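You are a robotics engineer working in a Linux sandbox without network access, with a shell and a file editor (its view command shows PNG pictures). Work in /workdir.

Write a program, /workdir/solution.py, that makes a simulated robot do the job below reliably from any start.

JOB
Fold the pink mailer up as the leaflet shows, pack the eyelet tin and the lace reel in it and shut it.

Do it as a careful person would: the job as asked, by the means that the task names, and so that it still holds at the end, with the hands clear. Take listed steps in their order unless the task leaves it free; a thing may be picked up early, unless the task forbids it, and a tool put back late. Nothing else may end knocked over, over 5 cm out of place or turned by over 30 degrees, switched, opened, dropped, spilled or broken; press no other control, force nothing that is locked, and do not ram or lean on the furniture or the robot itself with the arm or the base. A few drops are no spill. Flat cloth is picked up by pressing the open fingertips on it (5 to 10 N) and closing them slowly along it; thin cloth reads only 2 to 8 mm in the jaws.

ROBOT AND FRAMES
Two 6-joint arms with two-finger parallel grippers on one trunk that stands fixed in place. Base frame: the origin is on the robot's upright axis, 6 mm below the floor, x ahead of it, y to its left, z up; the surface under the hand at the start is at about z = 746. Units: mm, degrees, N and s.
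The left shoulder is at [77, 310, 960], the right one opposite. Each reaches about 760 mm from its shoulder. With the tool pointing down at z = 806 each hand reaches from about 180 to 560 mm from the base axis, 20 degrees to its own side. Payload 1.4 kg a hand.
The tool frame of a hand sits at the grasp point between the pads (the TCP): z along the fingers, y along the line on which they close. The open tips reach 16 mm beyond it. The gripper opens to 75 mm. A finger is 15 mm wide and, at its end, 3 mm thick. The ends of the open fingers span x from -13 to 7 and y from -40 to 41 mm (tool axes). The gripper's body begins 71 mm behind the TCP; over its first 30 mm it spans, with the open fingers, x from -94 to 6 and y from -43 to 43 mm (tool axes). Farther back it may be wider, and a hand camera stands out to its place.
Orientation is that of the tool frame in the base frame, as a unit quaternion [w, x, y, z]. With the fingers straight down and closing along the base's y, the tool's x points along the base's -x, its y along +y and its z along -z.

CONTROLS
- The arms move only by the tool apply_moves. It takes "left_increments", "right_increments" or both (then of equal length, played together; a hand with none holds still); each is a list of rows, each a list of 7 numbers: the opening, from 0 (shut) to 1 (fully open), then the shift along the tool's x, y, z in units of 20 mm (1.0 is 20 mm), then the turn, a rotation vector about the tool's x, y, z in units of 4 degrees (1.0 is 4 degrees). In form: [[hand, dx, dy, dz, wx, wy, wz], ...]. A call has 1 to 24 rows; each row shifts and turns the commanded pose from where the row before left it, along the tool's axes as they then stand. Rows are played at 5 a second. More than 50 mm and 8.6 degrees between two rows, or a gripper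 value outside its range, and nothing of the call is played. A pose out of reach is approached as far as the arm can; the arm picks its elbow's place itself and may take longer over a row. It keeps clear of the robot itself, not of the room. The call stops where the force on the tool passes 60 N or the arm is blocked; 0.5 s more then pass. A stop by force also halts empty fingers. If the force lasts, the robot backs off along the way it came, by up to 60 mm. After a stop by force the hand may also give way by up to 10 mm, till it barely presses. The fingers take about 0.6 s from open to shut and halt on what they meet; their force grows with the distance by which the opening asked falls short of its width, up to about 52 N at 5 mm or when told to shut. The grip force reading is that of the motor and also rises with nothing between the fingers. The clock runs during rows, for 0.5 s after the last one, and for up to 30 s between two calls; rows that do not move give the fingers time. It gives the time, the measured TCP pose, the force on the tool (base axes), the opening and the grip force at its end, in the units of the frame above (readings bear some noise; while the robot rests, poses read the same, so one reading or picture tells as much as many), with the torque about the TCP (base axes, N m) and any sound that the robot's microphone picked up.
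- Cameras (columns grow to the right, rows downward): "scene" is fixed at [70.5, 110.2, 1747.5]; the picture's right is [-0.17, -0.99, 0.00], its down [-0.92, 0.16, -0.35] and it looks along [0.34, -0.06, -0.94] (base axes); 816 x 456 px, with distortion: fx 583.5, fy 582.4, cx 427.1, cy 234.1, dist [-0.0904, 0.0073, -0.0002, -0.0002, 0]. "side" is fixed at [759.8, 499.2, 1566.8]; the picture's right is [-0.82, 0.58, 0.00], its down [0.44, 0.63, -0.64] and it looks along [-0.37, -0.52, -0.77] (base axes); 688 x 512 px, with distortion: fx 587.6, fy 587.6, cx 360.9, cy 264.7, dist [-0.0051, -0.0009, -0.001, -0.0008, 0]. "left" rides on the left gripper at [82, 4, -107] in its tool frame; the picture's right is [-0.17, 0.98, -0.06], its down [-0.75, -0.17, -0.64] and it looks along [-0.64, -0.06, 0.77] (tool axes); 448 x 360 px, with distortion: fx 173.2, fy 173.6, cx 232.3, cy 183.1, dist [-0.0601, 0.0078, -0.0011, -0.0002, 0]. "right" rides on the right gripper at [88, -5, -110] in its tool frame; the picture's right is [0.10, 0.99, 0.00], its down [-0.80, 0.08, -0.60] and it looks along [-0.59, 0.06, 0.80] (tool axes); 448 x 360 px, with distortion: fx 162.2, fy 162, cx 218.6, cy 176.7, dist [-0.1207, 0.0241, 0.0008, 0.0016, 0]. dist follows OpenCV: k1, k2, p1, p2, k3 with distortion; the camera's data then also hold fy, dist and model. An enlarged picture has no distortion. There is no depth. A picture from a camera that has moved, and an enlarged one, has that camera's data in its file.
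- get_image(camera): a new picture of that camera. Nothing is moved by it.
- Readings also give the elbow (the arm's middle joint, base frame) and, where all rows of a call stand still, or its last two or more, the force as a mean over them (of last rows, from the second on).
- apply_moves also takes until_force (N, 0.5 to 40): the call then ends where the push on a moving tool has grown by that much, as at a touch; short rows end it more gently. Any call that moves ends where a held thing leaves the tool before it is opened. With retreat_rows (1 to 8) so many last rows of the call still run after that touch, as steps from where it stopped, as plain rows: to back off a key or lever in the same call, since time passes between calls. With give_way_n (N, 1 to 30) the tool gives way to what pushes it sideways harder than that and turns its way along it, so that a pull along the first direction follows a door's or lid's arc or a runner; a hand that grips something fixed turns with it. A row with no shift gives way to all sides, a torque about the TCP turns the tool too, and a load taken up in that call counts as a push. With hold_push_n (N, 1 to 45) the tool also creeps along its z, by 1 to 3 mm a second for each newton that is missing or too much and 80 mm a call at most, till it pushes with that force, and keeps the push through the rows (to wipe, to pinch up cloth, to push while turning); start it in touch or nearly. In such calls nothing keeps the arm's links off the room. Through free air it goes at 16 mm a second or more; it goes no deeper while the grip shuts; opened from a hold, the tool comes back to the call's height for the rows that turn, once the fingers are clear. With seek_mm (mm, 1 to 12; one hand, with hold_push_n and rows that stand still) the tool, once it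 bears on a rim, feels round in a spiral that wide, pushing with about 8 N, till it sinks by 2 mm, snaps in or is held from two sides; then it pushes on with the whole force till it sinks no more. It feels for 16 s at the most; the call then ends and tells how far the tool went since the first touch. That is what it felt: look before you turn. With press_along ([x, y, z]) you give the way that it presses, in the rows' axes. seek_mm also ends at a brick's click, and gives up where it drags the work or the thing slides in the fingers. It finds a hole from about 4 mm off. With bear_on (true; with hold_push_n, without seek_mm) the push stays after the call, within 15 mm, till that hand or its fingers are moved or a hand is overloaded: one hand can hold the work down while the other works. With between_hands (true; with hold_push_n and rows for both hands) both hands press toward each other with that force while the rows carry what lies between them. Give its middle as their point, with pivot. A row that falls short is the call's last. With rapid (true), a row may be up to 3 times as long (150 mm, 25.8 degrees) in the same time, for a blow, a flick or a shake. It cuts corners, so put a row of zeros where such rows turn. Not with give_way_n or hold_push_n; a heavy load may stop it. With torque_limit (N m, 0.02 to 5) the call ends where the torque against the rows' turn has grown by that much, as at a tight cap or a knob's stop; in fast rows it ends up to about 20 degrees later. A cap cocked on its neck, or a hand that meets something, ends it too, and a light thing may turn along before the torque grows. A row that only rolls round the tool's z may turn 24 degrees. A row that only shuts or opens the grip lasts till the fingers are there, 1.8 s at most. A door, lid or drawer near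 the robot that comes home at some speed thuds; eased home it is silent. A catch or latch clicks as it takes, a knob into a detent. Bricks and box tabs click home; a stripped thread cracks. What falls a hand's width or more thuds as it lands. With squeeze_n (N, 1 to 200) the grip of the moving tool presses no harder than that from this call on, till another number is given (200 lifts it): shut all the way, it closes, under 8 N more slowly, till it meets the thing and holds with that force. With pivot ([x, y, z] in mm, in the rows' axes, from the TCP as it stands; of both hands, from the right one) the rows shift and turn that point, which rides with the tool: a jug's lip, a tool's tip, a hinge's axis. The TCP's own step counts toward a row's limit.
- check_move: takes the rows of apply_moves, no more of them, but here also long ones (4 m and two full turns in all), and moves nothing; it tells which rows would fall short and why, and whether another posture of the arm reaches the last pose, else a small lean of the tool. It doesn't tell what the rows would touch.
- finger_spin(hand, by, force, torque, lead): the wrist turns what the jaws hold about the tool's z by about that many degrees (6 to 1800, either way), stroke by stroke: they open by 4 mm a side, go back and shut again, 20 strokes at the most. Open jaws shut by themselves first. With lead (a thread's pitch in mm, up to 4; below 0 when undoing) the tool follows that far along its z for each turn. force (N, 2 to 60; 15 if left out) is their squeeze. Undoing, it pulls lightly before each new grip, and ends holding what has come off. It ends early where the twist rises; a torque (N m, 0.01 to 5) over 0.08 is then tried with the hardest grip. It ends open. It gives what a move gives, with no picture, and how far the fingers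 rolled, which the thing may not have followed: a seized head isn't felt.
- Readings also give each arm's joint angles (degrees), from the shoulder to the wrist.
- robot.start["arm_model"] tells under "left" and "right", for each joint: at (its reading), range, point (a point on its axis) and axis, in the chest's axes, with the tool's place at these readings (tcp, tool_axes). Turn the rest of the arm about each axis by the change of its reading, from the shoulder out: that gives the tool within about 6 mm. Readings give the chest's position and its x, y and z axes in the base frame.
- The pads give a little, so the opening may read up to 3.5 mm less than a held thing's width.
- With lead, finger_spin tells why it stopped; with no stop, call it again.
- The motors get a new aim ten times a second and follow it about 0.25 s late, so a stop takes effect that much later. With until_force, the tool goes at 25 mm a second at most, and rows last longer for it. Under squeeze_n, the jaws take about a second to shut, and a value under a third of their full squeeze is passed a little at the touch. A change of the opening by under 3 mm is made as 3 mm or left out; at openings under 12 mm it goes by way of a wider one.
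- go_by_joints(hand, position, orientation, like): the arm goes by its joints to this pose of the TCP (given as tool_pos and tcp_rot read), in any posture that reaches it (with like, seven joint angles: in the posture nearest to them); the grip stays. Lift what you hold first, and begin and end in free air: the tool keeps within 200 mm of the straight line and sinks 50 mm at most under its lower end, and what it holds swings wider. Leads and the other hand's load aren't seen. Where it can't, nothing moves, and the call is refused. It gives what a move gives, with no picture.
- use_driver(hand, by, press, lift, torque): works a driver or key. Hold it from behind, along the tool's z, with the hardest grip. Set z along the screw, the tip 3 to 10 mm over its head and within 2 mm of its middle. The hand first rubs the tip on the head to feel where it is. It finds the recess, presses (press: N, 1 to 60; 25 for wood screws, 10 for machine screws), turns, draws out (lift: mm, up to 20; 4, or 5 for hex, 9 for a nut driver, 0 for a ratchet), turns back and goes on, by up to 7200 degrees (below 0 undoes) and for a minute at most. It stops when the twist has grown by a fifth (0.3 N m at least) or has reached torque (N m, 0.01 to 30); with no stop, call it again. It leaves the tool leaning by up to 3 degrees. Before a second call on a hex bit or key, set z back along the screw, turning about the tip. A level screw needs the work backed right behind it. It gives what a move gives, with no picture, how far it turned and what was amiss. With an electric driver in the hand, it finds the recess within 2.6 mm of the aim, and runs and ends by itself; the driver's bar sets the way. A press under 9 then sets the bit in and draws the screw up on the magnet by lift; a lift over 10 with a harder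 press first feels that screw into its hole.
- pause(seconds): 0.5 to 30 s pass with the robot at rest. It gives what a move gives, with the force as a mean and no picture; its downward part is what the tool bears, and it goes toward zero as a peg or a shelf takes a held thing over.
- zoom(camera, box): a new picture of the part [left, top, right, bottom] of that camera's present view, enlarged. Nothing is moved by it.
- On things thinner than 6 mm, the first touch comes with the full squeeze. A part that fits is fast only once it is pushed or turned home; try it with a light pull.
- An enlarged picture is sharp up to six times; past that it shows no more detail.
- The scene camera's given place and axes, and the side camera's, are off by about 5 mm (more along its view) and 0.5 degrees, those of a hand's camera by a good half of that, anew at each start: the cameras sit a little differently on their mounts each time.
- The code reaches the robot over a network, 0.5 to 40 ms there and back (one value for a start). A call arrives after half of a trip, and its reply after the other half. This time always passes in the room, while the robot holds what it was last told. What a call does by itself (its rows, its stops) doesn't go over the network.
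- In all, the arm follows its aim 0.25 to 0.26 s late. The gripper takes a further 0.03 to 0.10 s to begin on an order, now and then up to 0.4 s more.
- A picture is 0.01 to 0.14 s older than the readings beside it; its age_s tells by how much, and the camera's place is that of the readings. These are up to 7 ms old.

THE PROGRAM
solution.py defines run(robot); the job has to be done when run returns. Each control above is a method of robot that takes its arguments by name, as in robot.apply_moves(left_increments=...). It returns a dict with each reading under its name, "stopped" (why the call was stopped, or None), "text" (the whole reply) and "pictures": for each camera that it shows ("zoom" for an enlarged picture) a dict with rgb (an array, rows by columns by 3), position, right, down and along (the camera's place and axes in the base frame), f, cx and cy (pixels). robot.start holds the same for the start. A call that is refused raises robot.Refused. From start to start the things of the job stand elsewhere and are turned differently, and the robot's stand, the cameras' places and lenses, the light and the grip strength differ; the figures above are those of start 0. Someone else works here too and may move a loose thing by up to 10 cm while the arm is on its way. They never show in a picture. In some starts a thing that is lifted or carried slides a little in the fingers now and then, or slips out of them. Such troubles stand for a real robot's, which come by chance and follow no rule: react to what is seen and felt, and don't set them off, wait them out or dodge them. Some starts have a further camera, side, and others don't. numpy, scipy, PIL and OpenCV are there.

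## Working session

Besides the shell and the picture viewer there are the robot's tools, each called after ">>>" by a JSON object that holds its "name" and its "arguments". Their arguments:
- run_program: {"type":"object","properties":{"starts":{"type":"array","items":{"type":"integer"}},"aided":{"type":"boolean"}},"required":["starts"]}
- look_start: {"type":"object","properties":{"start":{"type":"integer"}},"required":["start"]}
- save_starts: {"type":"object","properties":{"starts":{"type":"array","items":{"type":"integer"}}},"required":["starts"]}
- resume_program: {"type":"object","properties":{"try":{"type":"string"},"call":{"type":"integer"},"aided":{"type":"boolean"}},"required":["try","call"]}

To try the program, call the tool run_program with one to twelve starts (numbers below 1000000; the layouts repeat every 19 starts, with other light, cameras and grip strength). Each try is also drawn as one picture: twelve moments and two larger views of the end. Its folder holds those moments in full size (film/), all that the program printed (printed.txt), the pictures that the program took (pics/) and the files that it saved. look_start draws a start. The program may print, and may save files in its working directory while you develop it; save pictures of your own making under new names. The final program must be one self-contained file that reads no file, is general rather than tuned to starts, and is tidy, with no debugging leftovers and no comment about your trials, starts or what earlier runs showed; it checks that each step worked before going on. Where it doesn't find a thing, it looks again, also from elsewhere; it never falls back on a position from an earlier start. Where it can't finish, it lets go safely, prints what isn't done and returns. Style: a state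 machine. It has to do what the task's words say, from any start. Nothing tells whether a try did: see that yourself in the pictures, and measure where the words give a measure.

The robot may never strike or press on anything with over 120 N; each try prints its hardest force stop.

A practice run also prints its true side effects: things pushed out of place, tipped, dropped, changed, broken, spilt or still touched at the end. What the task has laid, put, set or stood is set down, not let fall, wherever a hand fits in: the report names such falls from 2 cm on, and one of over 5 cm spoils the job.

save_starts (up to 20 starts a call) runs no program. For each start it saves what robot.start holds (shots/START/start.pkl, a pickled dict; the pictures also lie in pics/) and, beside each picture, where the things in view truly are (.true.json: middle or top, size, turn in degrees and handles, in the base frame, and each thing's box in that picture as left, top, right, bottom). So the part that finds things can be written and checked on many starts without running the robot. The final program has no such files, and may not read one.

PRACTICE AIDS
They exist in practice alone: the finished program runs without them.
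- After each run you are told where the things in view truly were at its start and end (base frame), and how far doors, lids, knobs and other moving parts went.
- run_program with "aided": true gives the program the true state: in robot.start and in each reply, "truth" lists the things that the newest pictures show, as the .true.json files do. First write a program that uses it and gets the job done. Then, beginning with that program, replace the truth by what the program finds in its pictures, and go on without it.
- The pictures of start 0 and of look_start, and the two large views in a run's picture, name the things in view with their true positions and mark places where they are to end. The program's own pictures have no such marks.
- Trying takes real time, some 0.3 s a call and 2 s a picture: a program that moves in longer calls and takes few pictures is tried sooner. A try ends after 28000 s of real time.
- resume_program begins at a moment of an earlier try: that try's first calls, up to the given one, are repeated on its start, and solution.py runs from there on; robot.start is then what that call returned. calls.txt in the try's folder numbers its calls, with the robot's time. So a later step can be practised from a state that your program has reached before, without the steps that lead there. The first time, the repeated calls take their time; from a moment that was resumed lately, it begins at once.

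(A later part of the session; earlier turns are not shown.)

>>> {"name": "run_program", "arguments": {"starts": [1,2,4,5,6,7,8,12,13,14,16,17], "aided": true}}

```text
start 1: the program ran to its end; ended at 1116 s after 516 calls; force stops 0; side effects: none; picture: runs/088_start1/film.png
truly, at the start (base frame, mm): pink mailer middle [266.0, 50.0, 742.0], turned -93.0 degrees; eyelet tin middle [370.0, 323.0, 749.0], turned -50.0 degrees; pink mailer inside top [270.0, 50.0, 744.0], turned -93.0 degrees; lace reel middle [392.0, -189.0, 750.0], turned 140.0 degrees; pink mailer right outer wall middle [261.0, -59.0, 742.0], turned to -0.0 degrees (shut 90.0, open 0.0); pink mailer right wall top middle [259.0, -92.0, 742.0], turned to -0.0 degrees (shut 90.0, open 0.0); pink mailer right back ear middle [340.0, -50.0, 742.0], turned to 0.0 degrees (shut 90.0, open 0.0); pink mailer right inner wall middle [258.0, -125.0, 742.0], turned to -0.0 degrees (shut 90.0, open 0.0); pink mailer left inner wall middle [275.0, 226.0, 742.0], turned to -0.0 degrees (shut 90.0, open 0.0); pink mailer right front ear middle [184.0, -42.0, 742.0], turned to -0.0 degrees (shut 90.0, open 0.0); pink mailer left wall top middle [273.0, 193.0, 742.0], turned to -0.0 degrees (shut 90.0, open 0.0); pink mailer left back ear middle [349.0, 143.0, 742.0], turned to 0.0 degrees (shut 90.0, open 0.0); pink mailer back wall middle [346.0, 46.0, 742.0], turned to -0.0 degrees (shut 90.0, open 0.0); pink mailer left outer wall middle [272.0, 159.0, 742.0], turned to -0.0 degrees (shut 90.0, open 0.0); pink mailer front wall middle [187.0, 54.0, 742.0], turned to 0.0 degrees (shut 90.0, open 0.0); pink mailer right lid wing middle [419.0, -46.0, 742.0], turned to 0.0 degrees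 (shut 90.0, open 0.0)
truly, at the end (base frame, mm): pink mailer middle [391.0, -30.0, 742.0], turned -90.0 degrees; pink mailer inside top [395.0, -30.0, 744.0], turned -90.0 degrees; lace reel middle [388.0, -57.0, 753.0], turned 118.0 degrees; yellow baby t-shirt middle [341.0, -371.0, 762.0], its own corners (two of the hem, then the upper outer ends) [[293.0, -458.0, 743.0], [340.0, -437.0, 762.0], [446.0, -436.0, 744.0], [291.0, -285.0, 742.0]], the middle of its top edge [431.0, -387.0, 749.0], 26% lying open; pink mailer right wall top middle [391.0, -105.0, 804.0], turned to 81.8 degrees (shut 90.0, open 0.0); pink mailer left wall top middle [392.0, 45.0, 804.0], turned to 86.5 degrees (shut 90.0, open 0.0); mailer leaflet middle [608.0, 202.0, 874.0], turned -71.0 degrees; pink mailer right outer wall middle [391.0, -109.0, 773.0], turned to 89.6 degrees (shut 90.0, open 0.0); pink mailer right back ear middle [418.0, -105.0, 771.0], turned to 89.4 degrees (shut 90.0, open 0.0); pink mailer left outer wall middle [392.0, 48.0, 773.0], turned to 89.6 degrees (shut 90.0, open 0.0); pink mailer right inner wall middle [391.0, -102.0, 775.0], turned to 97.4 degrees (shut 90.0, open 0.0); pink mailer left back ear middle [419.0, 45.0, 771.0], turned to 90.0 degrees (shut 90.0, open 0.0); pink mailer right front ear middle [363.0, -105.0, 772.0], turned to 89.4 degrees (shut 90.0, open 0.0); pink mailer right lid wing middle [393.0, -94.0, 779.0], turned to 98.8 degrees (shut 90.0, open 0.0); pink mailer left inner wall middle [392.0, 41.0, 774.0], turned to 92.8 degrees (shut 90.0, open 0.0); pink mailer left lid wing middle [393.0, 34.0, 779.0], turned to 97.6 degrees (shut 90.0, open 0.0)
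truly, parts that move: pink mailer right outer wall turns from 90 (shut) to 0 (open) degrees: -0 at the start, -0 to 90.6 on the way, 89.6 at the end; pink mailer right wall top turns from 90 (shut) to 0 (open) degrees: -0 at the start, -0 to 98.1 on the way, 81.8 at the end; pink mailer right back ear turns from 90 (shut) to 0 (open) degrees: 0 at the start, 0 to 172 on the way, 89.4 at the end; pink mailer right inner wall turns from 90 (shut) to 0 (open) degrees: -0 at the start, -0 to 110.4 on the way, 97.4 at the end; pink mailer left inner wall turns from 90 (shut) to 0 (open) degrees: -0 at the start, -0 to 110 on the way, 92.8 at the end; pink mailer right front ear turns from 90 (shut) to 0 (open) degrees: -0 at the start, -27.9 to 172 on the way, 89.4 at the end; pink mailer left wall top turns from 90 (shut) to 0 (open) degrees: -0 at the start, -0 to 98 on the way, 86.5 at the end; pink mailer left back ear turns from 90 (shut) to 0 (open) degrees: 0 at the start, 0 to 172 on the way, 90 at the end
left: [] front=89 back=91 lid=92 flap=88 lfe=91 lbe=90 lw=98 lo=90 lt=86 li=93 rfe=89 rbe=89 rw=99 ro=90 rt=82 ri=97

start 2: the program ran to its end; ended at 657 s after 332 calls; force stops 0; side effects: none; picture: runs/088_start2/film.png
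truly, at the start (base frame, mm): pink mailer middle [381.0, -137.0, 743.0], turned -97.0 degrees; eyelet tin middle [517.0, 48.0, 750.0], turned 59.0 degrees; pink mailer inside top [385.0, -138.0, 744.0], turned -97.0 degrees; lace reel middle [427.0, -336.0, 750.0], turned 111.0 degrees; spacer strip middle [449.0, 363.0, 754.0], turned -25.0 degrees; spacer strip middle [452.0, 398.0, 754.0], turned -11.0 degrees; spacer strip middle [433.0, 302.0, 752.0], turned -11.0 degrees; pink mailer right front ear middle [293.0, -224.0, 743.0], turned to -0.0 degrees (shut 90.0, open 0.0); board rest middle [473.0, 397.0, 747.0], turned -44.0 degrees; pink mailer right outer wall middle [369.0, -245.0, 743.0], turned to -0.0 degrees (shut 90.0, open 0.0); pink mailer right wall top middle [365.0, -279.0, 743.0], turned to -0.0 degrees (shut 90.0, open 0.0); pink mailer right inner wall middle [361.0, -312.0, 743.0], turned to -0.0 degrees (shut 90.0, open 0.0); spacer strip middle [471.0, 493.0, 749.0], turned -11.0 degrees; pink mailer front wall middle [303.0, -128.0, 743.0], turned to 0.0 degrees (shut 90.0, open 0.0); book page middle [427.0, 209.0, 754.0], turned -101.0 degrees; pink mailer right back ear middle [448.0, -242.0, 743.0], turned to 0.0 degrees (shut 90.0, open 0.0)
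truly, at the end (base frame, mm): pink mailer middle [371.0, -29.0, 743.0], turned -83.0 degrees; eyelet tin middle [604.0, -296.0, 750.0], turned 1.0 degrees; pink mailer inside top [375.0, -28.0, 745.0], turned -83.0 degrees; lace reel middle [502.0, -338.0, 750.0], turned 114.0 degrees; book page middle [427.0, 210.0, 754.0], turned -102.0 degrees; pink mailer right inner wall middle [393.0, -203.0, 743.0], turned to 0.1 degrees (shut 90.0, open 0.0); board rest middle [473.0, 201.0, 746.0], turned -103.0 degrees; spacer strip middle [433.0, 302.0, 752.0], turned -11.0 degrees; pink mailer left inner wall middle [349.0, 146.0, 743.0], turned to 0.0 degrees (shut 90.0, open 0.0); pink mailer right wall top middle [389.0, -170.0, 743.0], turned to 0.0 degrees (shut 90.0, open 0.0); book page middle [519.0, 191.0, 754.0], turned -102.0 degrees; pink mailer left wall top middle [353.0, 113.0, 743.0], turned to 0.1 degrees (shut 90.0, open 0.0); pink mailer right outer wall middle [385.0, -137.0, 743.0], turned to 0.0 degrees (shut 90.0, open 0.0); pink mailer left outer wall middle [358.0, 80.0, 743.0], turned to 0.1 degrees (shut 90.0, open 0.0); pink mailer left back ear middle [437.0, 77.0, 743.0], turned to 0.5 degrees (shut 90.0, open 0.0); spacer strip middle [449.0, 363.0, 754.0], turned -25.0 degrees
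truly, parts that move: pink mailer right front ear turns from 90 (shut) to 0 (open) degrees: -0 at the start, -0 to 0.1 on the way, 0 at the end; pink mailer right outer wall turns from 90 (shut) to 0 (open) degrees: -0 at the start, -0.1 to 0.1 on the way, 0 at the end; pink mailer right wall top turns from 90 (shut) to 0 (open) degrees: -0 at the start, -0 to -0 on the way, 0 at the end; pink mailer right inner wall turns from 90 (shut) to 0 (open) degrees: -0 at the start, -0 to 0.1 on the way, 0.1 at the end; pink mailer front wall turns from 90 (shut) to 0 (open) degrees: 0 at the start, 0 to 0 on the way, 0 at the end; pink mailer right back ear turns from 90 (shut) to 0 (open) degrees: 0 at the start, 0 to 172 on the way, 89.1 at the end; pink mailer left inner wall turns from 90 (shut) to 0 (open) degrees: -0 at the start, -0 to -0 on the way, 0 at the end; pink mailer left wall top turns from 90 (shut) to 0 (open) degrees: -0 at the start, -0 to 0.1 on the way, 0.1 at the end
left: ['fold the left back ear'] rbe=89

start 4: the program ran to its end; ended at 1307 s after 586 calls; force stops 0; side effects: none; picture: runs/088_start4/film.png
truly, at the start (base frame, mm): pink mailer middle [436.0, -11.0, 743.0], turned -81.0 degrees; eyelet tin middle [687.0, 296.0, 750.0], turned -120.0 degrees; pink mailer inside top [440.0, -11.0, 745.0], turned -81.0 degrees; lace reel middle [616.0, -177.0, 751.0], turned -180.0 degrees; spacer strip middle [440.0, 521.0, 754.0], turned -3.0 degrees; spacer strip middle [437.0, 474.0, 744.0], turned -3.0 degrees; spacer strip middle [443.0, 569.0, 754.0], turned -3.0 degrees; yellow baby t-shirt middle [452.0, -408.0, 763.0], its own corners (two of the hem, then the upper outer ends) [[387.0, -483.0, 743.0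], [438.0, -472.0, 763.0], [541.0, -493.0, 745.0], [421.0, -313.0, 743.0]], the middle of its top edge [537.0, -442.0, 750.0], 26% lying open; board rest middle [422.0, 603.0, 747.0], turned 20.0 degrees; book page middle [461.0, 335.0, 755.0], turned -114.0 degrees; spacer strip middle [446.0, 617.0, 753.0], turned -4.0 degrees; spacer strip middle [448.0, 665.0, 751.0], turned -4.0 degrees; board rest middle [502.0, 316.0, 746.0], turned -114.0 degrees; book page middle [543.0, 298.0, 755.0], turned -114.0 degrees; thumb nut middle [582.0, 389.0, 748.0], turned 45.0 degrees; book back board middle [587.0, 561.0, 765.0], turned -93.0 degrees
truly, at the end (base frame, mm): pink mailer middle [358.0, 43.0, 743.0], turned -118.0 degrees; eyelet tin middle [385.0, 58.0, 753.0], turned 152.0 degrees; pink mailer inside top [362.0, 42.0, 745.0], turned -118.0 degrees; lace reel middle [355.0, -2.0, 754.0], turned 173.0 degrees; book page middle [461.0, 335.0, 755.0], turned -114.0 degrees; pink mailer right lid wing middle [379.0, -40.0, 842.0], turned to 97.3 degrees (shut 90.0, open 0.0); board rest middle [502.0, 316.0, 746.0], turned -114.0 degrees; pink mailer right back ear middle [364.0, -44.0, 779.0], turned to 89.9 degrees (shut 90.0, open 0.0); book page middle [543.0, 298.0, 755.0], turned -114.0 degrees; pink mailer left wall top middle [393.0, 110.0, 805.0], turned to 77.3 degrees (shut 90.0, open 0.0); pink mailer left front ear middle [369.0, 123.0, 772.0], turned to 89.4 degrees (shut 90.0, open 0.0); pink mailer right wall top middle [324.0, -23.0, 805.0], turned to 81.7 degrees (shut 90.0, open 0.0); pink mailer left outer wall middle [395.0, 113.0, 774.0], turned to 89.7 degrees (shut 90.0, open 0.0); pink mailer left inner wall middle [392.0, 107.0, 776.0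], turned to 101.9 degrees (shut 90.0, open 0.0); pink mailer tuck flap middle [425.0, 8.0, 917.0], turned to 0.7 degrees (shut 90.0, open 0.0); pink mailer lid middle [428.0, 7.0, 843.0], turned to 32.4 degrees (shut 90.0, open 0.0)
truly, parts that move: pink mailer left inner wall turns from 90 (shut) to 0 (open) degrees: -0 at the start, -5.8 to 124.8 on the way, 101.9 at the end; pink mailer right inner wall turns from 90 (shut) to 0 (open) degrees: -0 at the start, -0.2 to 116.2 on the way, 97.6 at the end; pink mailer left wall top turns from 90 (shut) to 0 (open) degrees: -0 at the start, -6.5 to 79.2 on the way, 77.3 at the end; pink mailer left outer wall turns from 90 (shut) to 0 (open) degrees: -0 at the start, -16.3 to 90.9 on the way, 89.7 at the end; pink mailer left back ear turns from 90 (shut) to 0 (open) degrees: 0 at the start, 0 to 172 on the way, 89.4 at the end; pink mailer left front ear turns from 90 (shut) to 0 (open) degrees: -0 at the start, -18.5 to 172 on the way, 89.4 at the end; pink mailer left lid wing turns from 90 (shut) to 0 (open) degrees: 0 at the start, -2.6 to 169.3 on the way, 67 at the end; pink mailer back wall turns from 90 (shut) to 0 (open) degrees: -0 at the start, -0 to 91.8 on the way, 59.5 at the end
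left: ['fold the left wing'] front=91 back=60 lid=32 lfe=89 lbe=89 lw=67 lo=90 lt=77 li=102 rfe=90 rbe=90 rw=97 ro=90 rt=82 ri=98

start 5: the program ran to its end; ended at 972 s after 460 calls; force stops 0; side effects: none; picture: runs/088_start5/film.png
truly, at the start (base frame, mm): pink mailer middle [234.0, 114.0, 734.0], turned -90.0 degrees; eyelet tin middle [370.0, 318.0, 741.0], turned -57.0 degrees; pink mailer inside top [238.0, 114.0, 736.0], turned -90.0 degrees; lace reel middle [479.0, 22.0, 741.0], turned 160.0 degrees; yellow baby t-shirt middle [372.0, -384.0, 754.0], its own corners (two of the hem, then the upper outer ends) [[325.0, -472.0, 734.0], [372.0, -450.0, 755.0], [477.0, -446.0, 736.0], [319.0, -299.0, 734.0]], the middle of its top edge [462.0, -398.0, 741.0], 26% lying open; rose button middle [376.0, 397.0, 740.0], turned 149.0 degrees; thumb nut middle [332.0, 436.0, 738.0], turned 47.0 degrees; book page middle [255.0, 405.0, 746.0], turned -77.0 degrees; thumb nut middle [373.0, 478.0, 738.0], turned 63.0 degrees; board rest middle [215.0, 396.0, 738.0], turned -77.0 degrees; pink mailer left inner wall middle [233.0, 290.0, 734.0], turned to -0.0 degrees (shut 90.0, open 0.0); pink mailer left back ear middle [311.0, 211.0, 734.0], turned to 0.0 degrees (shut 90.0, open 0.0); pink mailer left wall top middle [233.0, 257.0, 734.0], turned to -0.0 degrees (shut 90.0, open 0.0); pink mailer left lid wing middle [390.0, 204.0, 734.0], turned to 0.0 degrees (shut 90.0, open 0.0); book page middle [175.0, 387.0, 746.0], turned -77.0 degrees; pink mailer left outer wall middle [233.0, 223.0, 734.0], turned to -0.0 degrees (shut 90.0, open 0.0)
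truly, at the end (base frame, mm): pink mailer middle [390.0, -37.0, 734.0], turned -91.0 degrees; eyelet tin middle [383.0, -3.0, 744.0], turned -3.0 degrees; pink mailer inside top [394.0, -37.0, 736.0], turned -91.0 degrees; lace reel middle [388.0, -66.0, 744.0], turned 117.0 degrees; yellow baby t-shirt middle [372.0, -384.0, 754.0], its own corners (two of the hem, then the upper outer ends) [[325.0, -472.0, 734.0], [372.0, -449.0, 754.0], [477.0, -446.0, 736.0], [319.0, -299.0, 734.0]], the middle of its top edge [462.0, -398.0, 741.0], 26% lying open; pink mailer left wall top middle [390.0, 38.0, 795.0], turned to 90.6 degrees (shut 90.0, open 0.0); pink mailer right wall top middle [389.0, -112.0, 795.0], turned to 88.2 degrees (shut 90.0, open 0.0); pink mailer left outer wall middle [391.0, 42.0, 765.0], turned to 89.6 degrees (shut 90.0, open 0.0); pink mailer right outer wall middle [389.0, -115.0, 765.0], turned to 89.6 degrees (shut 90.0, open 0.0); pink mailer right back ear middle [416.0, -112.0, 763.0], turned to 90.0 degrees (shut 90.0, open 0.0); pink mailer left back ear middle [417.0, 38.0, 763.0], turned to 89.7 degrees (shut 90.0, open 0.0); pink mailer left inner wall middle [390.0, 35.0, 766.0], turned to 88.7 degrees (shut 90.0, open 0.0); mailer leaflet middle [616.0, 255.0, 865.0], turned -77.0 degrees; pink mailer left lid wing middle [392.0, 30.0, 771.0], turned to 89.0 degrees (shut 90.0, open 0.0); pink mailer right inner wall middle [389.0, -108.0, 766.0], turned to 91.1 degrees (shut 90.0, open 0.0); pink mailer left front ear middle [362.0, 38.0, 764.0], turned to 89.9 degrees (shut 90.0, open 0.0)
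truly, parts that move: pink mailer left inner wall turns from 90 (shut) to 0 (open) degrees: -0 at the start, -0 to 111.7 on the way, 88.7 at the end; pink mailer left back ear turns from 90 (shut) to 0 (open) degrees: 0 at the start, 0 to 172 on the way, 89.7 at the end; pink mailer left wall top turns from 90 (shut) to 0 (open) degrees: -0 at the start, -0 to 98.5 on the way, 90.6 at the end; pink mailer left lid wing turns from 90 (shut) to 0 (open) degrees: 0 at the start, 0 to 167.9 on the way, 89 at the end; pink mailer left outer wall turns from 90 (shut) to 0 (open) degrees: -0 at the start, -0 to 90.9 on the way, 89.6 at the end; pink mailer left front ear turns from 90 (shut) to 0 (open) degrees: -0 at the start, -25.4 to 172 on the way, 89.9 at the end; pink mailer back wall turns from 90 (shut) to 0 (open) degrees: -0 at the start, -0.3 to 91.3 on the way, 91.3 at the end; pink mailer lid turns from 90 (shut) to 0 (open) degrees: -0 at the start, -4.3 to 91.5 on the way, 91.5 at the end
left: [] front=89 back=91 lid=92 flap=88 lfe=90 lbe=90 lw=89 lo=90 lt=91 li=89 rfe=90 rbe=90 rw=95 ro=90 rt=88 ri=91

start 6: the program ran to its end; ended at 977 s after 466 calls; force stops 0; side effects: baby tee was pushed out of place; picture: runs/088_start6/film.png
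truly, at the start (base frame, mm): pink mailer middle [429.0, 142.0, 742.0], turned -77.0 degrees; eyelet tin middle [597.0, 7.0, 749.0], turned 24.0 degrees; pink mailer inside top [433.0, 143.0, 743.0], turned -77.0 degrees; lace reel middle [538.0, 385.0, 750.0], turned 135.0 degrees; spacer strip middle [252.0, 566.0, 749.0], turned 37.0 degrees; spacer strip middle [285.0, 539.0, 751.0], turned 12.0 degrees; book page middle [319.0, 449.0, 754.0], turned -77.0 degrees; spacer strip middle [264.0, 632.0, 751.0], turned 13.0 degrees; board rest middle [275.0, 635.0, 745.0], turned 24.0 degrees; spacer strip middle [244.0, 673.0, 751.0], turned 6.0 degrees; board rest middle [364.0, 460.0, 746.0], turned -77.0 degrees; yellow baby t-shirt middle [543.0, -305.0, 762.0], its own corners (two of the hem, then the upper outer ends) [[501.0, -395.0, 742.0], [546.0, -370.0, 762.0], [651.0, -362.0, 743.0], [486.0, -223.0, 741.0]], the middle of its top edge [634.0, -314.0, 748.0], 26% lying open; book page middle [410.0, 470.0, 754.0], turned -77.0 degrees; spacer strip middle [244.0, 724.0, 751.0], turned 13.0 degrees; book back board middle [406.0, 664.0, 762.0], turned -77.0 degrees; pink mailer left inner wall middle [388.0, 313.0, 742.0], turned to -0.0 degrees (shut 90.0, open 0.0)
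truly, at the end (base frame, mm): pink mailer middle [-37.0, -624.0, 82.0], turned 90.0 degrees; eyelet tin middle [629.0, 315.0, 749.0], turned 2.0 degrees; lace reel middle [538.0, 385.0, 750.0], turned 135.0 degrees; yellow baby t-shirt middle [372.0, -92.0, 747.0], its own corners (two of the hem, then the upper outer ends) [[283.0, -91.0, 611.0], [329.0, -100.0, 772.0], [511.0, -151.0, 746.0], [338.0, -49.0, 741.0]], the middle of its top edge [489.0, -118.0, 747.0], 28% lying open; thumb nut middle [507.0, 442.0, 746.0], turned 93.0 degrees; book page middle [410.0, 470.0, 754.0], turned -77.0 degrees; board rest middle [364.0, 460.0, 746.0], turned -77.0 degrees; book page middle [319.0, 449.0, 754.0], turned -77.0 degrees; rose button middle [516.0, 517.0, 748.0], turned 118.0 degrees; mailer leaflet middle [774.0, 374.0, 873.0], turned -74.0 degrees; spacer strip middle [285.0, 539.0, 751.0], turned 12.0 degrees; thumb nut middle [490.0, 566.0, 746.0], turned 119.0 degrees
truly, parts that move: pink mailer left inner wall turns from 90 (shut) to 0 (open) degrees: -0 at the start, -0 to 82.7 on the way, 44.3 at the end; pink mailer left wall top turns from 90 (shut) to 0 (open) degrees: -0 at the start, -0 to 97.6 on the way, 51.5 at the end; pink mailer left front ear turns from 90 (shut) to 0 (open) degrees: -0 at the start, -22.7 to 172 on the way, 101.6 at the end; pink mailer left outer wall turns from 90 (shut) to 0 (open) degrees: -0 at the start, -0 to 91.7 on the way, 56.1 at the end; pink mailer left back ear turns from 90 (shut) to 0 (open) degrees: 0 at the start, 0 to 172 on the way, 91.6 at the end; pink mailer left lid wing turns from 90 (shut) to 0 (open) degrees: 0 at the start, 0 to 0.3 on the way, 0.3 at the end; pink mailer back wall turns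 from 90 (shut) to 0 (open) degrees: -0 at the start, -0 to 88.2 on the way, 45 at the end; pink mailer front wall turns from 90 (shut) to 0 (open) degrees: 0 at the start, 0 to 144.5 on the way, 70.5 at the end
left: ['fold the left back ear'] front=70 back=45 lfe=102 lbe=92 lo=56 lt=52 li=44 rfe=145 rbe=91 ro=-6

start 7: the program ran to its end; ended at 989 s after 429 calls; force stops 0; side effects: none; picture: runs/088_start7/film.png
truly, at the start (base frame, mm): pink mailer middle [268.0, -76.0, 735.0], turned -128.0 degrees; eyelet tin middle [466.0, 153.0, 742.0], turned 123.0 degrees; pink mailer inside top [271.0, -79.0, 736.0], turned -128.0 degrees; lace reel middle [230.0, -335.0, 742.0], turned -101.0 degrees; spacer strip middle [310.0, 422.0, 745.0], turned -16.0 degrees; spacer strip middle [294.0, 454.0, 745.0], turned -15.0 degrees; board rest middle [309.0, 465.0, 738.0], turned -8.0 degrees; book back board middle [452.0, 444.0, 756.0], turned -98.0 degrees; spacer strip middle [295.0, 385.0, 745.0], turned -11.0 degrees; spacer strip middle [315.0, 531.0, 745.0], turned 7.0 degrees; thumb nut middle [437.0, 349.0, 739.0], turned 22.0 degrees; spacer strip middle [323.0, 560.0, 745.0], turned -8.0 degrees; book page middle [387.0, 262.0, 747.0], turned -98.0 degrees; board rest middle [340.0, 269.0, 738.0], turned -98.0 degrees; book page middle [294.0, 276.0, 747.0], turned -98.0 degrees; pink mailer right back ear middle [269.0, -200.0, 735.0], turned to 0.0 degrees (shut 90.0, open 0.0)
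truly, at the end (base frame, mm): pink mailer middle [284.0, -107.0, 743.0], turned -105.0 degrees; eyelet tin middle [501.0, 301.0, 742.0], turned -179.0 degrees; pink mailer inside top [288.0, -108.0, 744.0], turned -105.0 degrees; lace reel middle [230.0, -335.0, 742.0], turned -101.0 degrees; pink mailer right inner wall middle [239.0, -277.0, 744.0], turned to 0.9 degrees (shut 90.0, open 0.0); pink mailer right wall top middle [247.0, -245.0, 743.0], turned to 0.7 degrees (shut 90.0, open 0.0); pink mailer left wall top middle [322.0, 6.0, 792.0], turned to 11.5 degrees (shut 90.0, open 0.0); pink mailer right back ear middle [339.0, -201.0, 756.0], turned to 83.3 degrees (shut 90.0, open 0.0); book page middle [294.0, 276.0, 747.0], turned -98.0 degrees; board rest middle [340.0, 269.0, 738.0], turned -98.0 degrees; book page middle [387.0, 262.0, 747.0], turned -98.0 degrees; pink mailer right outer wall middle [256.0, -212.0, 743.0], turned to -0.1 degrees (shut 90.0, open 0.0); pink mailer left inner wall middle [320.0, -15.0, 813.0], turned to 79.7 degrees (shut 90.0, open 0.0); pink mailer right lid wing middle [412.0, -233.0, 735.0], turned to -0.0 degrees (shut 90.0, open 0.0); pink mailer right front ear middle [240.0, -171.0, 780.0], turned to 92.8 degrees (shut 90.0, open 0.0); pink mailer left outer wall middle [312.0, -13.0, 766.0], turned to 50.2 degrees (shut 90.0, open 0.0)
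truly, parts that move: pink mailer right back ear turns from 90 (shut) to 0 (open) degrees: 0 at the start, 0 to 172 on the way, 83.3 at the end; pink mailer left inner wall turns from 90 (shut) to 0 (open) degrees: -0 at the start, -0 to 143.7 on the way, 79.7 at the end; pink mailer left wall top turns from 90 (shut) to 0 (open) degrees: -0 at the start, -15.2 to 77.1 on the way, 11.5 at the end; pink mailer left outer wall turns from 90 (shut) to 0 (open) degrees: -0 at the start, -0 to 90.9 on the way, 50.2 at the end; pink mailer left back ear turns from 90 (shut) to 0 (open) degrees: 0 at the start, 0 to 172 on the way, 85.9 at the end; pink mailer left front ear turns from 90 (shut) to 0 (open) degrees: -0 at the start, -22.1 to 172 on the way, 89.3 at the end; pink mailer left lid wing turns from 90 (shut) to 0 (open) degrees: 0 at the start, -3.6 to 3.9 on the way, 1 at the end; pink mailer back wall turns from 90 (shut) to 0 (open) degrees: -0 at the start, -0 to 92.9 on the way, 9.9 at the end
left: ['lock the left inner wall'] front=82 back=10 lfe=89 lbe=86 lo=50 lt=12 li=80 rfe=93 rbe=83

start 8: the program ran to its end; ended at 1029 s after 467 calls; force stops 0; side effects: none; picture: runs/088_start8/film.png
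truly, at the start (base frame, mm): pink mailer middle [369.0, 134.0, 740.0], turned -69.0 degrees; eyelet tin middle [570.0, 6.0, 746.0], turned -132.0 degrees; pink mailer inside top [373.0, 136.0, 741.0], turned -69.0 degrees; lace reel middle [415.0, 370.0, 747.0], turned 105.0 degrees; spacer strip middle [227.0, 591.0, 747.0], turned 5.0 degrees; spacer strip middle [180.0, 618.0, 751.0], turned 1.0 degrees; spacer strip middle [192.0, 663.0, 749.0], turned 13.0 degrees; board rest middle [158.0, 661.0, 744.0], turned 11.0 degrees; spacer strip middle [182.0, 707.0, 749.0], turned 13.0 degrees; book page middle [248.0, 481.0, 751.0], turned -77.0 degrees; board rest middle [294.0, 492.0, 743.0], turned -77.0 degrees; book page middle [341.0, 503.0, 751.0], turned -77.0 degrees; book back board middle [333.0, 697.0, 761.0], turned -77.0 degrees; spacer strip middle [172.0, 751.0, 749.0], turned 13.0 degrees; thumb nut middle [442.0, 607.0, 744.0], turned 113.0 degrees; yellow baby t-shirt middle [484.0, -269.0, 760.0], its own corners (two of the hem, then the upper outer ends) [[443.0, -360.0, 740.0], [488.0, -335.0, 760.0], [593.0, -325.0, 741.0], [426.0, -188.0, 739.0]], the middle of its top edge [575.0, -278.0, 747.0], 26% lying open
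truly, at the end (base frame, mm): pink mailer middle [395.0, 57.0, 740.0], turned -98.0 degrees; eyelet tin middle [544.0, 353.0, 746.0], turned -128.0 degrees; pink mailer inside top [399.0, 57.0, 741.0], turned -98.0 degrees; lace reel middle [415.0, 370.0, 747.0], turned 105.0 degrees; pink mailer right lid wing middle [450.0, -41.0, 846.0], turned to 0.6 degrees (shut 90.0, open 0.0); yellow baby t-shirt middle [484.0, -269.0, 760.0], its own corners (two of the hem, then the upper outer ends) [[443.0, -360.0, 740.0], [488.0, -335.0, 760.0], [593.0, -325.0, 742.0], [426.0, -188.0, 740.0]], the middle of its top edge [575.0, -278.0, 747.0], 26% lying open; pink mailer right wall top middle [378.0, -59.0, 791.0], turned to 27.1 degrees (shut 90.0, open 0.0); pink mailer left lid wing middle [476.0, 136.0, 846.0], turned to 0.1 degrees (shut 90.0, open 0.0); pink mailer right inner wall middle [382.0, -33.0, 807.0], turned to 76.7 degrees (shut 90.0, open 0.0); pink mailer left wall top middle [406.0, 132.0, 802.0], turned to 72.8 degrees (shut 90.0, open 0.0); pink mailer right outer wall middle [381.0, -39.0, 764.0], turned to 51.2 degrees (shut 90.0, open 0.0); pink mailer right back ear middle [417.0, -22.0, 772.0], turned to 87.4 degrees (shut 90.0, open 0.0); pink mailer left outer wall middle [406.0, 135.0, 771.0], turned to 89.8 degrees (shut 90.0, open 0.0); pink mailer left inner wall middle [405.0, 128.0, 773.0], turned to 106.2 degrees (shut 90.0, open 0.0); pink mailer left front ear middle [379.0, 136.0, 769.0], turned to 89.5 degrees (shut 90.0, open 0.0); pink mailer left back ear middle [439.0, 127.0, 772.0], turned to 89.9 degrees (shut 90.0, open 0.0)
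truly, parts that move: pink mailer left inner wall turns from 90 (shut) to 0 (open) degrees: -0 at the start, -0 to 111.2 on the way, 106.2 at the end; pink mailer left wall top turns from 90 (shut) to 0 (open) degrees: -0 at the start, -0 to 93.7 on the way, 72.8 at the end; pink mailer left outer wall turns from 90 (shut) to 0 (open) degrees: -0 at the start, -0 to 91 on the way, 89.8 at the end; pink mailer left front ear turns from 90 (shut) to 0 (open) degrees: -0 at the start, -18.8 to 172 on the way, 89.5 at the end; pink mailer left back ear turns from 90 (shut) to 0 (open) degrees: 0 at the start, 0 to 172 on the way, 89.9 at the end; pink mailer left lid wing turns from 90 (shut) to 0 (open) degrees: 0 at the start, 0 to 0.1 on the way, 0.1 at the end; pink mailer back wall turns from 90 (shut) to 0 (open) degrees: -0 at the start, -0.2 to 88.2 on the way, 79.5 at the end; pink mailer lid turns from 90 (shut) to 0 (open) degrees: -0 at the start, -0.3 to 0.5 on the way, 0 at the end
left: ['lock the right inner wall'] front=91 back=80 lfe=90 lbe=90 lo=90 lt=73 li=106 rfe=90 rbe=87 ro=51 rt=27 ri=77

start 12: the program ran to its end; ended at 936 s after 395 calls; force stops 0; side effects: none; picture: runs/088_start12/film.png
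truly, at the start (base frame, mm): pink mailer middle [338.0, -62.0, 732.0], turned -134.0 degrees; eyelet tin middle [591.0, 62.0, 738.0], turned 179.0 degrees; pink mailer inside top [341.0, -65.0, 733.0], turned -134.0 degrees; lace reel middle [296.0, -293.0, 740.0], turned -140.0 degrees; spacer strip middle [371.0, 462.0, 739.0], turned 16.0 degrees; spacer strip middle [399.0, 409.0, 739.0], turned -16.0 degrees; spacer strip middle [423.0, 499.0, 743.0], turned -15.0 degrees; board rest middle [416.0, 516.0, 736.0], turned 18.0 degrees; yellow baby t-shirt middle [229.0, -506.0, 752.0], its own corners (two of the hem, then the upper outer ends) [[151.0, -567.0, 732.0], [203.0, -566.0, 752.0], [300.0, -607.0, 733.0], [217.0, -407.0, 731.0]], the middle of its top edge [306.0, -556.0, 738.0], 26% lying open; spacer strip middle [387.0, 364.0, 732.0], turned -15.0 degrees; spacer strip middle [406.0, 566.0, 743.0], turned -47.0 degrees; book page middle [379.0, 266.0, 744.0], turned -105.0 degrees; book back board middle [551.0, 417.0, 753.0], turned -105.0 degrees; board rest middle [421.0, 255.0, 735.0], turned -105.0 degrees; book page middle [462.0, 244.0, 744.0], turned -105.0 degrees; thumb nut middle [569.0, 314.0, 736.0], turned 46.0 degrees
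truly, at the end (base frame, mm): pink mailer middle [225.0, 311.0, 754.0], turned -109.0 degrees; eyelet tin middle [610.0, 152.0, 738.0], turned 165.0 degrees; pink mailer inside top [229.0, 310.0, 753.0], turned -109.0 degrees; lace reel middle [296.0, -293.0, 740.0], turned -140.0 degrees; pink mailer left inner wall middle [288.0, 394.0, 818.0], turned to 36.2 degrees (shut 90.0, open 0.0); pink mailer left back ear middle [312.0, 356.0, 757.0], turned to 102.3 degrees (shut 90.0, open 0.0); pink mailer left wall top middle [284.0, 418.0, 796.0], turned to 52.4 degrees (shut 90.0, open 0.0); pink mailer left front ear middle [237.0, 387.0, 796.0], turned to 89.1 degrees (shut 90.0, open 0.0); pink mailer lid middle [367.0, 263.0, 751.0], turned to -0.1 degrees (shut 90.0, open 0.0); pink mailer back wall middle [294.0, 287.0, 737.0], turned to 37.4 degrees (shut 90.0, open 0.0); pink mailer left outer wall middle [267.0, 402.0, 774.0], turned to 46.4 degrees (shut 90.0, open 0.0); pink mailer left lid wing middle [396.0, 347.0, 751.0], turned to -0.2 degrees (shut 90.0, open 0.0); pink mailer front wall middle [194.0, 322.0, 805.0], turned to 83.6 degrees (shut 90.0, open 0.0); book page middle [383.0, 263.0, 744.0], turned -108.0 degrees; pink mailer right back ear middle [267.0, 223.0, 757.0], turned to 102.3 degrees (shut 90.0, open 0.0); spacer strip middle [398.0, 345.0, 732.0], turned 11.0 degrees
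truly, parts that move: pink mailer right inner wall turns from 90 (shut) to 0 (open) degrees: -0 at the start, -0.7 to 1.2 on the way, 0.4 at the end; pink mailer right lid wing turns from 90 (shut) to 0 (open) degrees: 0 at the start, -4.9 to 1.4 on the way, 0 at the end; pink mailer right back ear turns from 90 (shut) to 0 (open) degrees: 0 at the start, 0 to 172 on the way, 102.3 at the end; pink mailer left inner wall turns from 90 (shut) to 0 (open) degrees: -0 at the start, -1.8 to 70.7 on the way, 36.2 at the end; pink mailer left wall top turns from 90 (shut) to 0 (open) degrees: -0 at the start, -2.3 to 93.9 on the way, 52.4 at the end; pink mailer left outer wall turns from 90 (shut) to 0 (open) degrees: -0 at the start, -6.3 to 90.9 on the way, 46.4 at the end; pink mailer left back ear turns from 90 (shut) to 0 (open) degrees: 0 at the start, 0 to 172 on the way, 102.3 at the end; pink mailer left front ear turns from 90 (shut) to 0 (open) degrees: -0 at the start, -18.9 to 172 on the way, 89.1 at the end
left: ['fold a first ear'] front=84 back=37 lfe=89 lbe=102 lo=46 lt=52 li=36 rfe=84 rbe=102 ro=9

start 13: the program ran to its end; ended at 800 s after 432 calls; force stops 0; side effects: none; picture: runs/088_start13/film.png
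truly, at the start (base frame, mm): pink mailer middle [290.0, 125.0, 746.0], turned -91.0 degrees; eyelet tin middle [420.0, -139.0, 753.0], turned 141.0 degrees; pink mailer inside top [294.0, 125.0, 748.0], turned -91.0 degrees; lace reel middle [412.0, 330.0, 754.0], turned 23.0 degrees; pink mailer left inner wall middle [294.0, 300.0, 746.0], turned to -0.0 degrees (shut 90.0, open 0.0); pink mailer left wall top middle [294.0, 267.0, 746.0], turned to -0.0 degrees (shut 90.0, open 0.0); pink mailer left outer wall middle [293.0, 234.0, 746.0], turned to -0.0 degrees (shut 90.0, open 0.0); book page middle [276.0, 426.0, 758.0], turned -85.0 degrees; pink mailer left back ear middle [370.0, 219.0, 746.0], turned to 0.0 degrees (shut 90.0, open 0.0); pink mailer left front ear middle [214.0, 223.0, 746.0], turned to -0.0 degrees (shut 90.0, open 0.0); yellow baby t-shirt middle [426.0, -325.0, 766.0], its own corners (two of the hem, then the upper outer ends) [[384.0, -416.0, 746.0], [429.0, -391.0, 766.0], [534.0, -382.0, 747.0], [369.0, -243.0, 746.0]], the middle of its top edge [517.0, -335.0, 753.0], 26% lying open; board rest middle [234.0, 423.0, 750.0], turned -85.0 degrees; book page middle [192.0, 419.0, 758.0], turned -85.0 degrees; pink mailer left lid wing middle [449.0, 210.0, 746.0], turned to 0.0 degrees (shut 90.0, open 0.0); thumb nut middle [421.0, 449.0, 750.0], turned 146.0 degrees; pink mailer back wall middle [370.0, 123.0, 746.0], turned to -0.0 degrees (shut 90.0, open 0.0)
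truly, at the end (base frame, mm): pink mailer middle [240.0, 2.0, 746.0], turned -90.0 degrees; eyelet tin middle [532.0, -241.0, 753.0], turned -172.0 degrees; pink mailer inside top [244.0, 2.0, 748.0], turned -90.0 degrees; lace reel middle [412.0, 330.0, 754.0], turned 23.0 degrees; yellow baby t-shirt middle [426.0, -325.0, 766.0], its own corners (two of the hem, then the upper outer ends) [[384.0, -416.0, 746.0], [429.0, -391.0, 766.0], [534.0, -382.0, 747.0], [369.0, -243.0, 746.0]], the middle of its top edge [517.0, -335.0, 753.0], 26% lying open; pink mailer left lid wing middle [368.0, 92.0, 820.0], turned to 0.2 degrees (shut 90.0, open 0.0); pink mailer right lid wing middle [369.0, -87.0, 820.0], turned to 0.1 degrees (shut 90.0, open 0.0); pink mailer right inner wall middle [241.0, -174.0, 748.0], turned to 0.9 degrees (shut 90.0, open 0.0); pink mailer left wall top middle [239.0, 119.0, 796.0], turned to 55.5 degrees (shut 90.0, open 0.0); pink mailer left inner wall middle [239.0, 95.0, 817.0], turned to 36.7 degrees (shut 90.0, open 0.0); pink mailer right wall top middle [241.0, -141.0, 747.0], turned to 1.0 degrees (shut 90.0, open 0.0); pink mailer left back ear middle [295.0, 78.0, 781.0], turned to 86.8 degrees (shut 90.0, open 0.0); pink mailer right back ear middle [296.0, -73.0, 781.0], turned to 88.8 degrees (shut 90.0, open 0.0); pink mailer left outer wall middle [239.0, 100.0, 769.0], turned to 49.3 degrees (shut 90.0, open 0.0); pink mailer right outer wall middle [240.0, -107.0, 746.0], turned to 0.6 degrees (shut 90.0, open 0.0); book page middle [276.0, 426.0, 758.0], turned -85.0 degrees
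truly, parts that move: pink mailer left inner wall turns from 90 (shut) to 0 (open) degrees: -0 at the start, -0 to 60.9 on the way, 36.7 at the end; pink mailer left wall top turns from 90 (shut) to 0 (open) degrees: -0 at the start, -0 to 95.4 on the way, 55.5 at the end; pink mailer left outer wall turns from 90 (shut) to 0 (open) degrees: -0 at the start, -0 to 90.9 on the way, 49.3 at the end; pink mailer left back ear turns from 90 (shut) to 0 (open) degrees: 0 at the start, 0 to 172 on the way, 86.8 at the end; pink mailer left front ear turns from 90 (shut) to 0 (open) degrees: -0 at the start, -19 to 172 on the way, 88.5 at the end; pink mailer left lid wing turns from 90 (shut) to 0 (open) degrees: 0 at the start, 0 to 0.2 on the way, 0.2 at the end; pink mailer back wall turns from 90 (shut) to 0 (open) degrees: -0 at the start, -0 to 88.2 on the way, 42.7 at the end; pink mailer lid turns from 90 (shut) to 0 (open) degrees: -0 at the start, -0.7 to 0.6 on the way, 0.1 at the end
left: ['raise the right outer wall'] front=80 back=43 lfe=88 lbe=87 lo=49 lt=56 li=37 rfe=93 rbe=89

start 14: the program ran to its end; ended at 1014 s after 490 calls; force stops 0; side effects: none; picture: runs/088_start14/film.png
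truly, at the start (base frame, mm): pink mailer middle [324.0, 67.0, 738.0], turned -96.0 degrees; eyelet tin middle [473.0, -219.0, 746.0], turned -71.0 degrees; pink mailer inside top [328.0, 66.0, 740.0], turned -96.0 degrees; lace reel middle [494.0, 256.0, 745.0], turned 87.0 degrees; yellow baby t-shirt middle [420.0, -442.0, 758.0], its own corners (two of the hem, then the upper outer ends) [[376.0, -532.0, 738.0], [422.0, -508.0, 759.0], [527.0, -502.0, 740.0], [366.0, -359.0, 738.0]], the middle of its top edge [511.0, -454.0, 745.0], 26% lying open; pink mailer left outer wall middle [336.0, 175.0, 738.0], turned to -0.0 degrees (shut 90.0, open 0.0); pink mailer left wall top middle [340.0, 209.0, 738.0], turned to -0.0 degrees (shut 90.0, open 0.0); pink mailer left inner wall middle [343.0, 242.0, 738.0], turned to -0.0 degrees (shut 90.0, open 0.0); pink mailer left back ear middle [412.0, 154.0, 738.0], turned to 0.0 degrees (shut 90.0, open 0.0); pink mailer left front ear middle [257.0, 171.0, 738.0], turned to -0.0 degrees (shut 90.0, open 0.0); book page middle [323.0, 317.0, 750.0], turned -87.0 degrees; pink mailer back wall middle [403.0, 58.0, 738.0], turned to -0.0 degrees (shut 90.0, open 0.0); pink mailer left lid wing middle [490.0, 138.0, 738.0], turned to 0.0 degrees (shut 90.0, open 0.0); pink mailer front wall middle [245.0, 76.0, 738.0], turned to 0.0 degrees (shut 90.0, open 0.0); board rest middle [277.0, 315.0, 742.0], turned -87.0 degrees; book page middle [230.0, 313.0, 750.0], turned -87.0 degrees
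truly, at the end (base frame, mm): pink mailer middle [395.0, -13.0, 738.0], turned -93.0 degrees; eyelet tin middle [398.0, -50.0, 749.0], turned 177.0 degrees; pink mailer inside top [399.0, -13.0, 740.0], turned -93.0 degrees; lace reel middle [401.0, 16.0, 748.0], turned 85.0 degrees; book page middle [325.0, 309.0, 750.0], turned -90.0 degrees; pink mailer right wall top middle [391.0, -88.0, 800.0], turned to 86.6 degrees (shut 90.0, open 0.0); pink mailer left wall top middle [400.0, 63.0, 799.0], turned to 94.5 degrees (shut 90.0, open 0.0); rose button middle [485.0, 363.0, 745.0], turned 158.0 degrees; pink mailer left outer wall middle [400.0, 66.0, 769.0], turned to 89.6 degrees (shut 90.0, open 0.0); pink mailer right outer wall middle [391.0, -91.0, 769.0], turned to 89.6 degrees (shut 90.0, open 0.0); pink mailer right back ear middle [418.0, -89.0, 767.0], turned to 89.7 degrees (shut 90.0, open 0.0); pink mailer left back ear middle [427.0, 61.0, 767.0], turned to 89.5 degrees (shut 90.0, open 0.0); pink mailer right inner wall middle [392.0, -84.0, 770.0], turned to 92.7 degrees (shut 90.0, open 0.0); pink mailer left inner wall middle [399.0, 59.0, 769.0], turned to 84.8 degrees (shut 90.0, open 0.0); pink mailer left front ear middle [372.0, 64.0, 768.0], turned to 89.7 degrees (shut 90.0, open 0.0); pink mailer right lid wing middle [394.0, -77.0, 775.0], turned to 97.1 degrees (shut 90.0, open 0.0)
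truly, parts that move: pink mailer left outer wall turns from 90 (shut) to 0 (open) degrees: -0 at the start, -1.1 to 91 on the way, 89.6 at the end; pink mailer left wall top turns from 90 (shut) to 0 (open) degrees: -0 at the start, -0 to 98 on the way, 94.5 at the end; pink mailer left inner wall turns from 90 (shut) to 0 (open) degrees: -0 at the start, -0 to 110.1 on the way, 84.8 at the end; pink mailer left back ear turns from 90 (shut) to 0 (open) degrees: 0 at the start, 0 to 172 on the way, 89.5 at the end; pink mailer left front ear turns from 90 (shut) to 0 (open) degrees: -0 at the start, -27.9 to 172 on the way, 89.7 at the end; pink mailer back wall turns from 90 (shut) to 0 (open) degrees: -0 at the start, -0.3 to 91.3 on the way, 91.1 at the end; pink mailer left lid wing turns from 90 (shut) to 0 (open) degrees: 0 at the start, -0.7 to 172 on the way, 97.5 at the end; pink mailer front wall turns from 90 (shut) to 0 (open) degrees: 0 at the start, 0 to 146.8 on the way, 89.3 at the end
left: [] front=89 back=91 lid=92 flap=88 lfe=90 lbe=90 lw=98 lo=90 lt=94 li=85 rfe=90 rbe=90 rw=97 ro=90 rt=87 ri=93

start 16: the program ran to its end; ended at 1070 s after 514 calls; force stops 1, the hardest at 79 N; side effects: none; picture: runs/088_start16/film.png
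truly, at the start (base frame, mm): pink mailer middle [435.0, -28.0, 736.0], turned -73.0 degrees; eyelet tin middle [622.0, 224.0, 742.0], turned -160.0 degrees; pink mailer inside top [439.0, -27.0, 737.0], turned -73.0 degrees; lace reel middle [619.0, -188.0, 744.0], turned 49.0 degrees; spacer strip middle [294.0, 517.0, 746.0], turned 0.0 degrees; spacer strip middle [298.0, 478.0, 746.0], turned 11.0 degrees; spacer strip middle [303.0, 453.0, 746.0], turned 18.0 degrees; board rest middle [281.0, 533.0, 739.0], turned 11.0 degrees; spacer strip middle [272.0, 580.0, 746.0], turned 11.0 degrees; book back board middle [424.0, 560.0, 758.0], turned -79.0 degrees; spacer strip middle [264.0, 627.0, 746.0], turned 11.0 degrees; thumb nut middle [444.0, 424.0, 740.0], turned 156.0 degrees; book page middle [301.0, 338.0, 748.0], turned -135.0 degrees; thumb nut middle [507.0, 417.0, 740.0], turned 72.0 degrees; board rest middle [334.0, 304.0, 739.0], turned -135.0 degrees; book page middle [367.0, 270.0, 748.0], turned -135.0 degrees
truly, at the end (base frame, mm): pink mailer middle [392.0, -57.0, 736.0], turned -91.0 degrees; eyelet tin middle [393.0, -23.0, 745.0], turned 177.0 degrees; pink mailer inside top [396.0, -57.0, 737.0], turned -91.0 degrees; lace reel middle [393.0, -83.0, 747.0], turned 43.0 degrees; book page middle [367.0, 270.0, 748.0], turned -135.0 degrees; pink mailer right wall top middle [390.0, -132.0, 797.0], turned to 87.5 degrees (shut 90.0, open 0.0); pink mailer right outer wall middle [390.0, -135.0, 766.0], turned to 89.5 degrees (shut 90.0, open 0.0); pink mailer right back ear middle [417.0, -132.0, 764.0], turned to 89.4 degrees (shut 90.0, open 0.0); pink mailer left wall top middle [393.0, 19.0, 796.0], turned to 93.9 degrees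 (shut 90.0, open 0.0); pink mailer right inner wall middle [390.0, -128.0, 767.0], turned to 91.8 degrees (shut 90.0, open 0.0); board rest middle [334.0, 304.0, 739.0], turned -135.0 degrees; pink mailer right lid wing middle [392.0, -121.0, 772.0], turned to 95.5 degrees (shut 90.0, open 0.0); yellow baby t-shirt middle [528.0, -412.0, 756.0], its own corners (two of the hem, then the upper outer ends) [[483.0, -501.0, 736.0], [529.0, -478.0, 756.0], [634.0, -473.0, 737.0], [474.0, -328.0, 735.0]], the middle of its top edge [618.0, -425.0, 742.0], 26% lying open; pink mailer right front ear middle [362.0, -131.0, 765.0], turned to 89.5 degrees (shut 90.0, open 0.0); pink mailer left outer wall middle [394.0, 22.0, 766.0], turned to 89.6 degrees (shut 90.0, open 0.0); pink mailer left back ear middle [421.0, 18.0, 764.0], turned to 90.0 degrees (shut 90.0, open 0.0)
truly, parts that move: pink mailer left inner wall turns from 90 (shut) to 0 (open) degrees: -0 at the start, -0 to 111 on the way, 85.4 at the end; pink mailer left wall top turns from 90 (shut) to 0 (open) degrees: -0 at the start, -0 to 98 on the way, 93.9 at the end; pink mailer left outer wall turns from 90 (shut) to 0 (open) degrees: -0 at the start, -0 to 90.9 on the way, 89.6 at the end; pink mailer left back ear turns from 90 (shut) to 0 (open) degrees: 0 at the start, 0 to 172 on the way, 90 at the end; pink mailer left front ear turns from 90 (shut) to 0 (open) degrees: -0 at the start, -31.3 to 172 on the way, 90 at the end; pink mailer left lid wing turns from 90 (shut) to 0 (open) degrees: 0 at the start, 0 to 167.4 on the way, 98.4 at the end; pink mailer back wall turns from 90 (shut) to 0 (open) degrees: -0 at the start, -0 to 91.3 on the way, 91.1 at the end; pink mailer front wall turns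 from 90 (shut) to 0 (open) degrees: 0 at the start, 0 to 147.8 on the way, 89.3 at the end
left: [] front=89 back=91 lid=92 flap=88 lfe=90 lbe=90 lw=98 lo=90 lt=94 li=85 rfe=90 rbe=89 rw=96 ro=90 rt=88 ri=92

start 17: the program ran to its end; ended at 1035 s after 494 calls; force stops 0; side effects: none; picture: runs/088_start17/film.png
truly, at the start (base frame, mm): pink mailer middle [390.0, 85.0, 742.0], turned -95.0 degrees; eyelet tin middle [589.0, 230.0, 749.0], turned 172.0 degrees; pink mailer inside top [394.0, 85.0, 743.0], turned -95.0 degrees; lace reel middle [491.0, -199.0, 750.0], turned -46.0 degrees; yellow baby t-shirt middle [426.0, -413.0, 762.0], its own corners (two of the hem, then the upper outer ends) [[362.0, -489.0, 742.0], [412.0, -477.0, 762.0], [516.0, -497.0, 743.0], [393.0, -319.0, 741.0]], the middle of its top edge [511.0, -447.0, 749.0], 26% lying open; spacer strip middle [402.0, 521.0, 753.0], turned -3.0 degrees; spacer strip middle [400.0, 478.0, 747.0], turned -1.0 degrees; spacer strip middle [404.0, 564.0, 753.0], turned -3.0 degrees; book page middle [373.0, 369.0, 754.0], turned -80.0 degrees; spacer strip middle [406.0, 606.0, 753.0], turned -3.0 degrees; board rest middle [409.0, 585.0, 746.0], turned 15.0 degrees; board rest middle [420.0, 376.0, 746.0], turned -80.0 degrees; spacer strip middle [408.0, 649.0, 753.0], turned -3.0 degrees; book page middle [467.0, 384.0, 754.0], turned -80.0 degrees; pink mailer left inner wall middle [406.0, 260.0, 742.0], turned to -0.0 degrees (shut 90.0, open 0.0); pink mailer left wall top middle [403.0, 227.0, 742.0], turned to -0.0 degrees (shut 90.0, open 0.0)
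truly, at the end (base frame, mm): pink mailer middle [404.0, -10.0, 742.0], turned -91.0 degrees; eyelet tin middle [406.0, 23.0, 752.0], turned 176.0 degrees; pink mailer inside top [408.0, -10.0, 743.0], turned -91.0 degrees; pink mailer right wall top middle [403.0, -85.0, 803.0], turned to 81.7 degrees (shut 90.0, open 0.0); pink mailer left wall top middle [405.0, 65.0, 803.0], turned to 81.9 degrees (shut 90.0, open 0.0); book page middle [373.0, 369.0, 754.0], turned -80.0 degrees; pink mailer right outer wall middle [403.0, -88.0, 773.0], turned to 89.6 degrees (shut 90.0, open 0.0); pink mailer left outer wall middle [405.0, 69.0, 773.0], turned to 89.6 degrees (shut 90.0, open 0.0); pink mailer right back ear middle [430.0, -85.0, 770.0], turned to 89.4 degrees (shut 90.0, open 0.0); board rest middle [420.0, 376.0, 746.0], turned -80.0 degrees; pink mailer left back ear middle [432.0, 65.0, 770.0], turned to 90.0 degrees (shut 90.0, open 0.0); pink mailer right inner wall middle [403.0, -81.0, 774.0], turned to 97.5 degrees (shut 90.0, open 0.0); book page middle [467.0, 384.0, 754.0], turned -80.0 degrees; pink mailer left inner wall middle [405.0, 61.0, 774.0], turned to 97.3 degrees (shut 90.0, open 0.0); yellow baby t-shirt middle [426.0, -413.0, 762.0], its own corners (two of the hem, then the upper outer ends) [[362.0, -489.0, 742.0], [412.0, -477.0, 762.0], [516.0, -497.0, 743.0], [393.0, -319.0, 741.0]], the middle of its top edge [511.0, -447.0, 749.0], 26% lying open; pink mailer right lid wing middle [405.0, -74.0, 779.0], turned to 98.1 degrees (shut 90.0, open 0.0)
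truly, parts that move: pink mailer left inner wall turns from 90 (shut) to 0 (open) degrees: -0 at the start, -0 to 111.1 on the way, 97.3 at the end; pink mailer left wall top turns from 90 (shut) to 0 (open) degrees: -0 at the start, -0 to 94.5 on the way, 81.9 at the end; pink mailer left front ear turns from 90 (shut) to 0 (open) degrees: -0 at the start, -23.5 to 172 on the way, 90.9 at the end; pink mailer left outer wall turns from 90 (shut) to 0 (open) degrees: -0 at the start, -0 to 90.9 on the way, 89.6 at the end; pink mailer left back ear turns from 90 (shut) to 0 (open) degrees: 0 at the start, 0 to 172 on the way, 90 at the end; pink mailer left lid wing turns from 90 (shut) to 0 (open) degrees: 0 at the start, 0 to 167.6 on the way, 96.9 at the end; pink mailer back wall turns from 90 (shut) to 0 (open) degrees: -0 at the start, -0 to 91.3 on the way, 91.3 at the end; pink mailer lid turns from 90 (shut) to 0 (open) degrees: -0 at the start, -4 to 91.5 on the way, 91.5 at the end
left: [] front=89 back=91 lid=92 flap=88 lfe=91 lbe=90 lw=97 lo=90 lt=82 li=97 rfe=89 rbe=89 rw=98 ro=90 rt=82 ri=98
```

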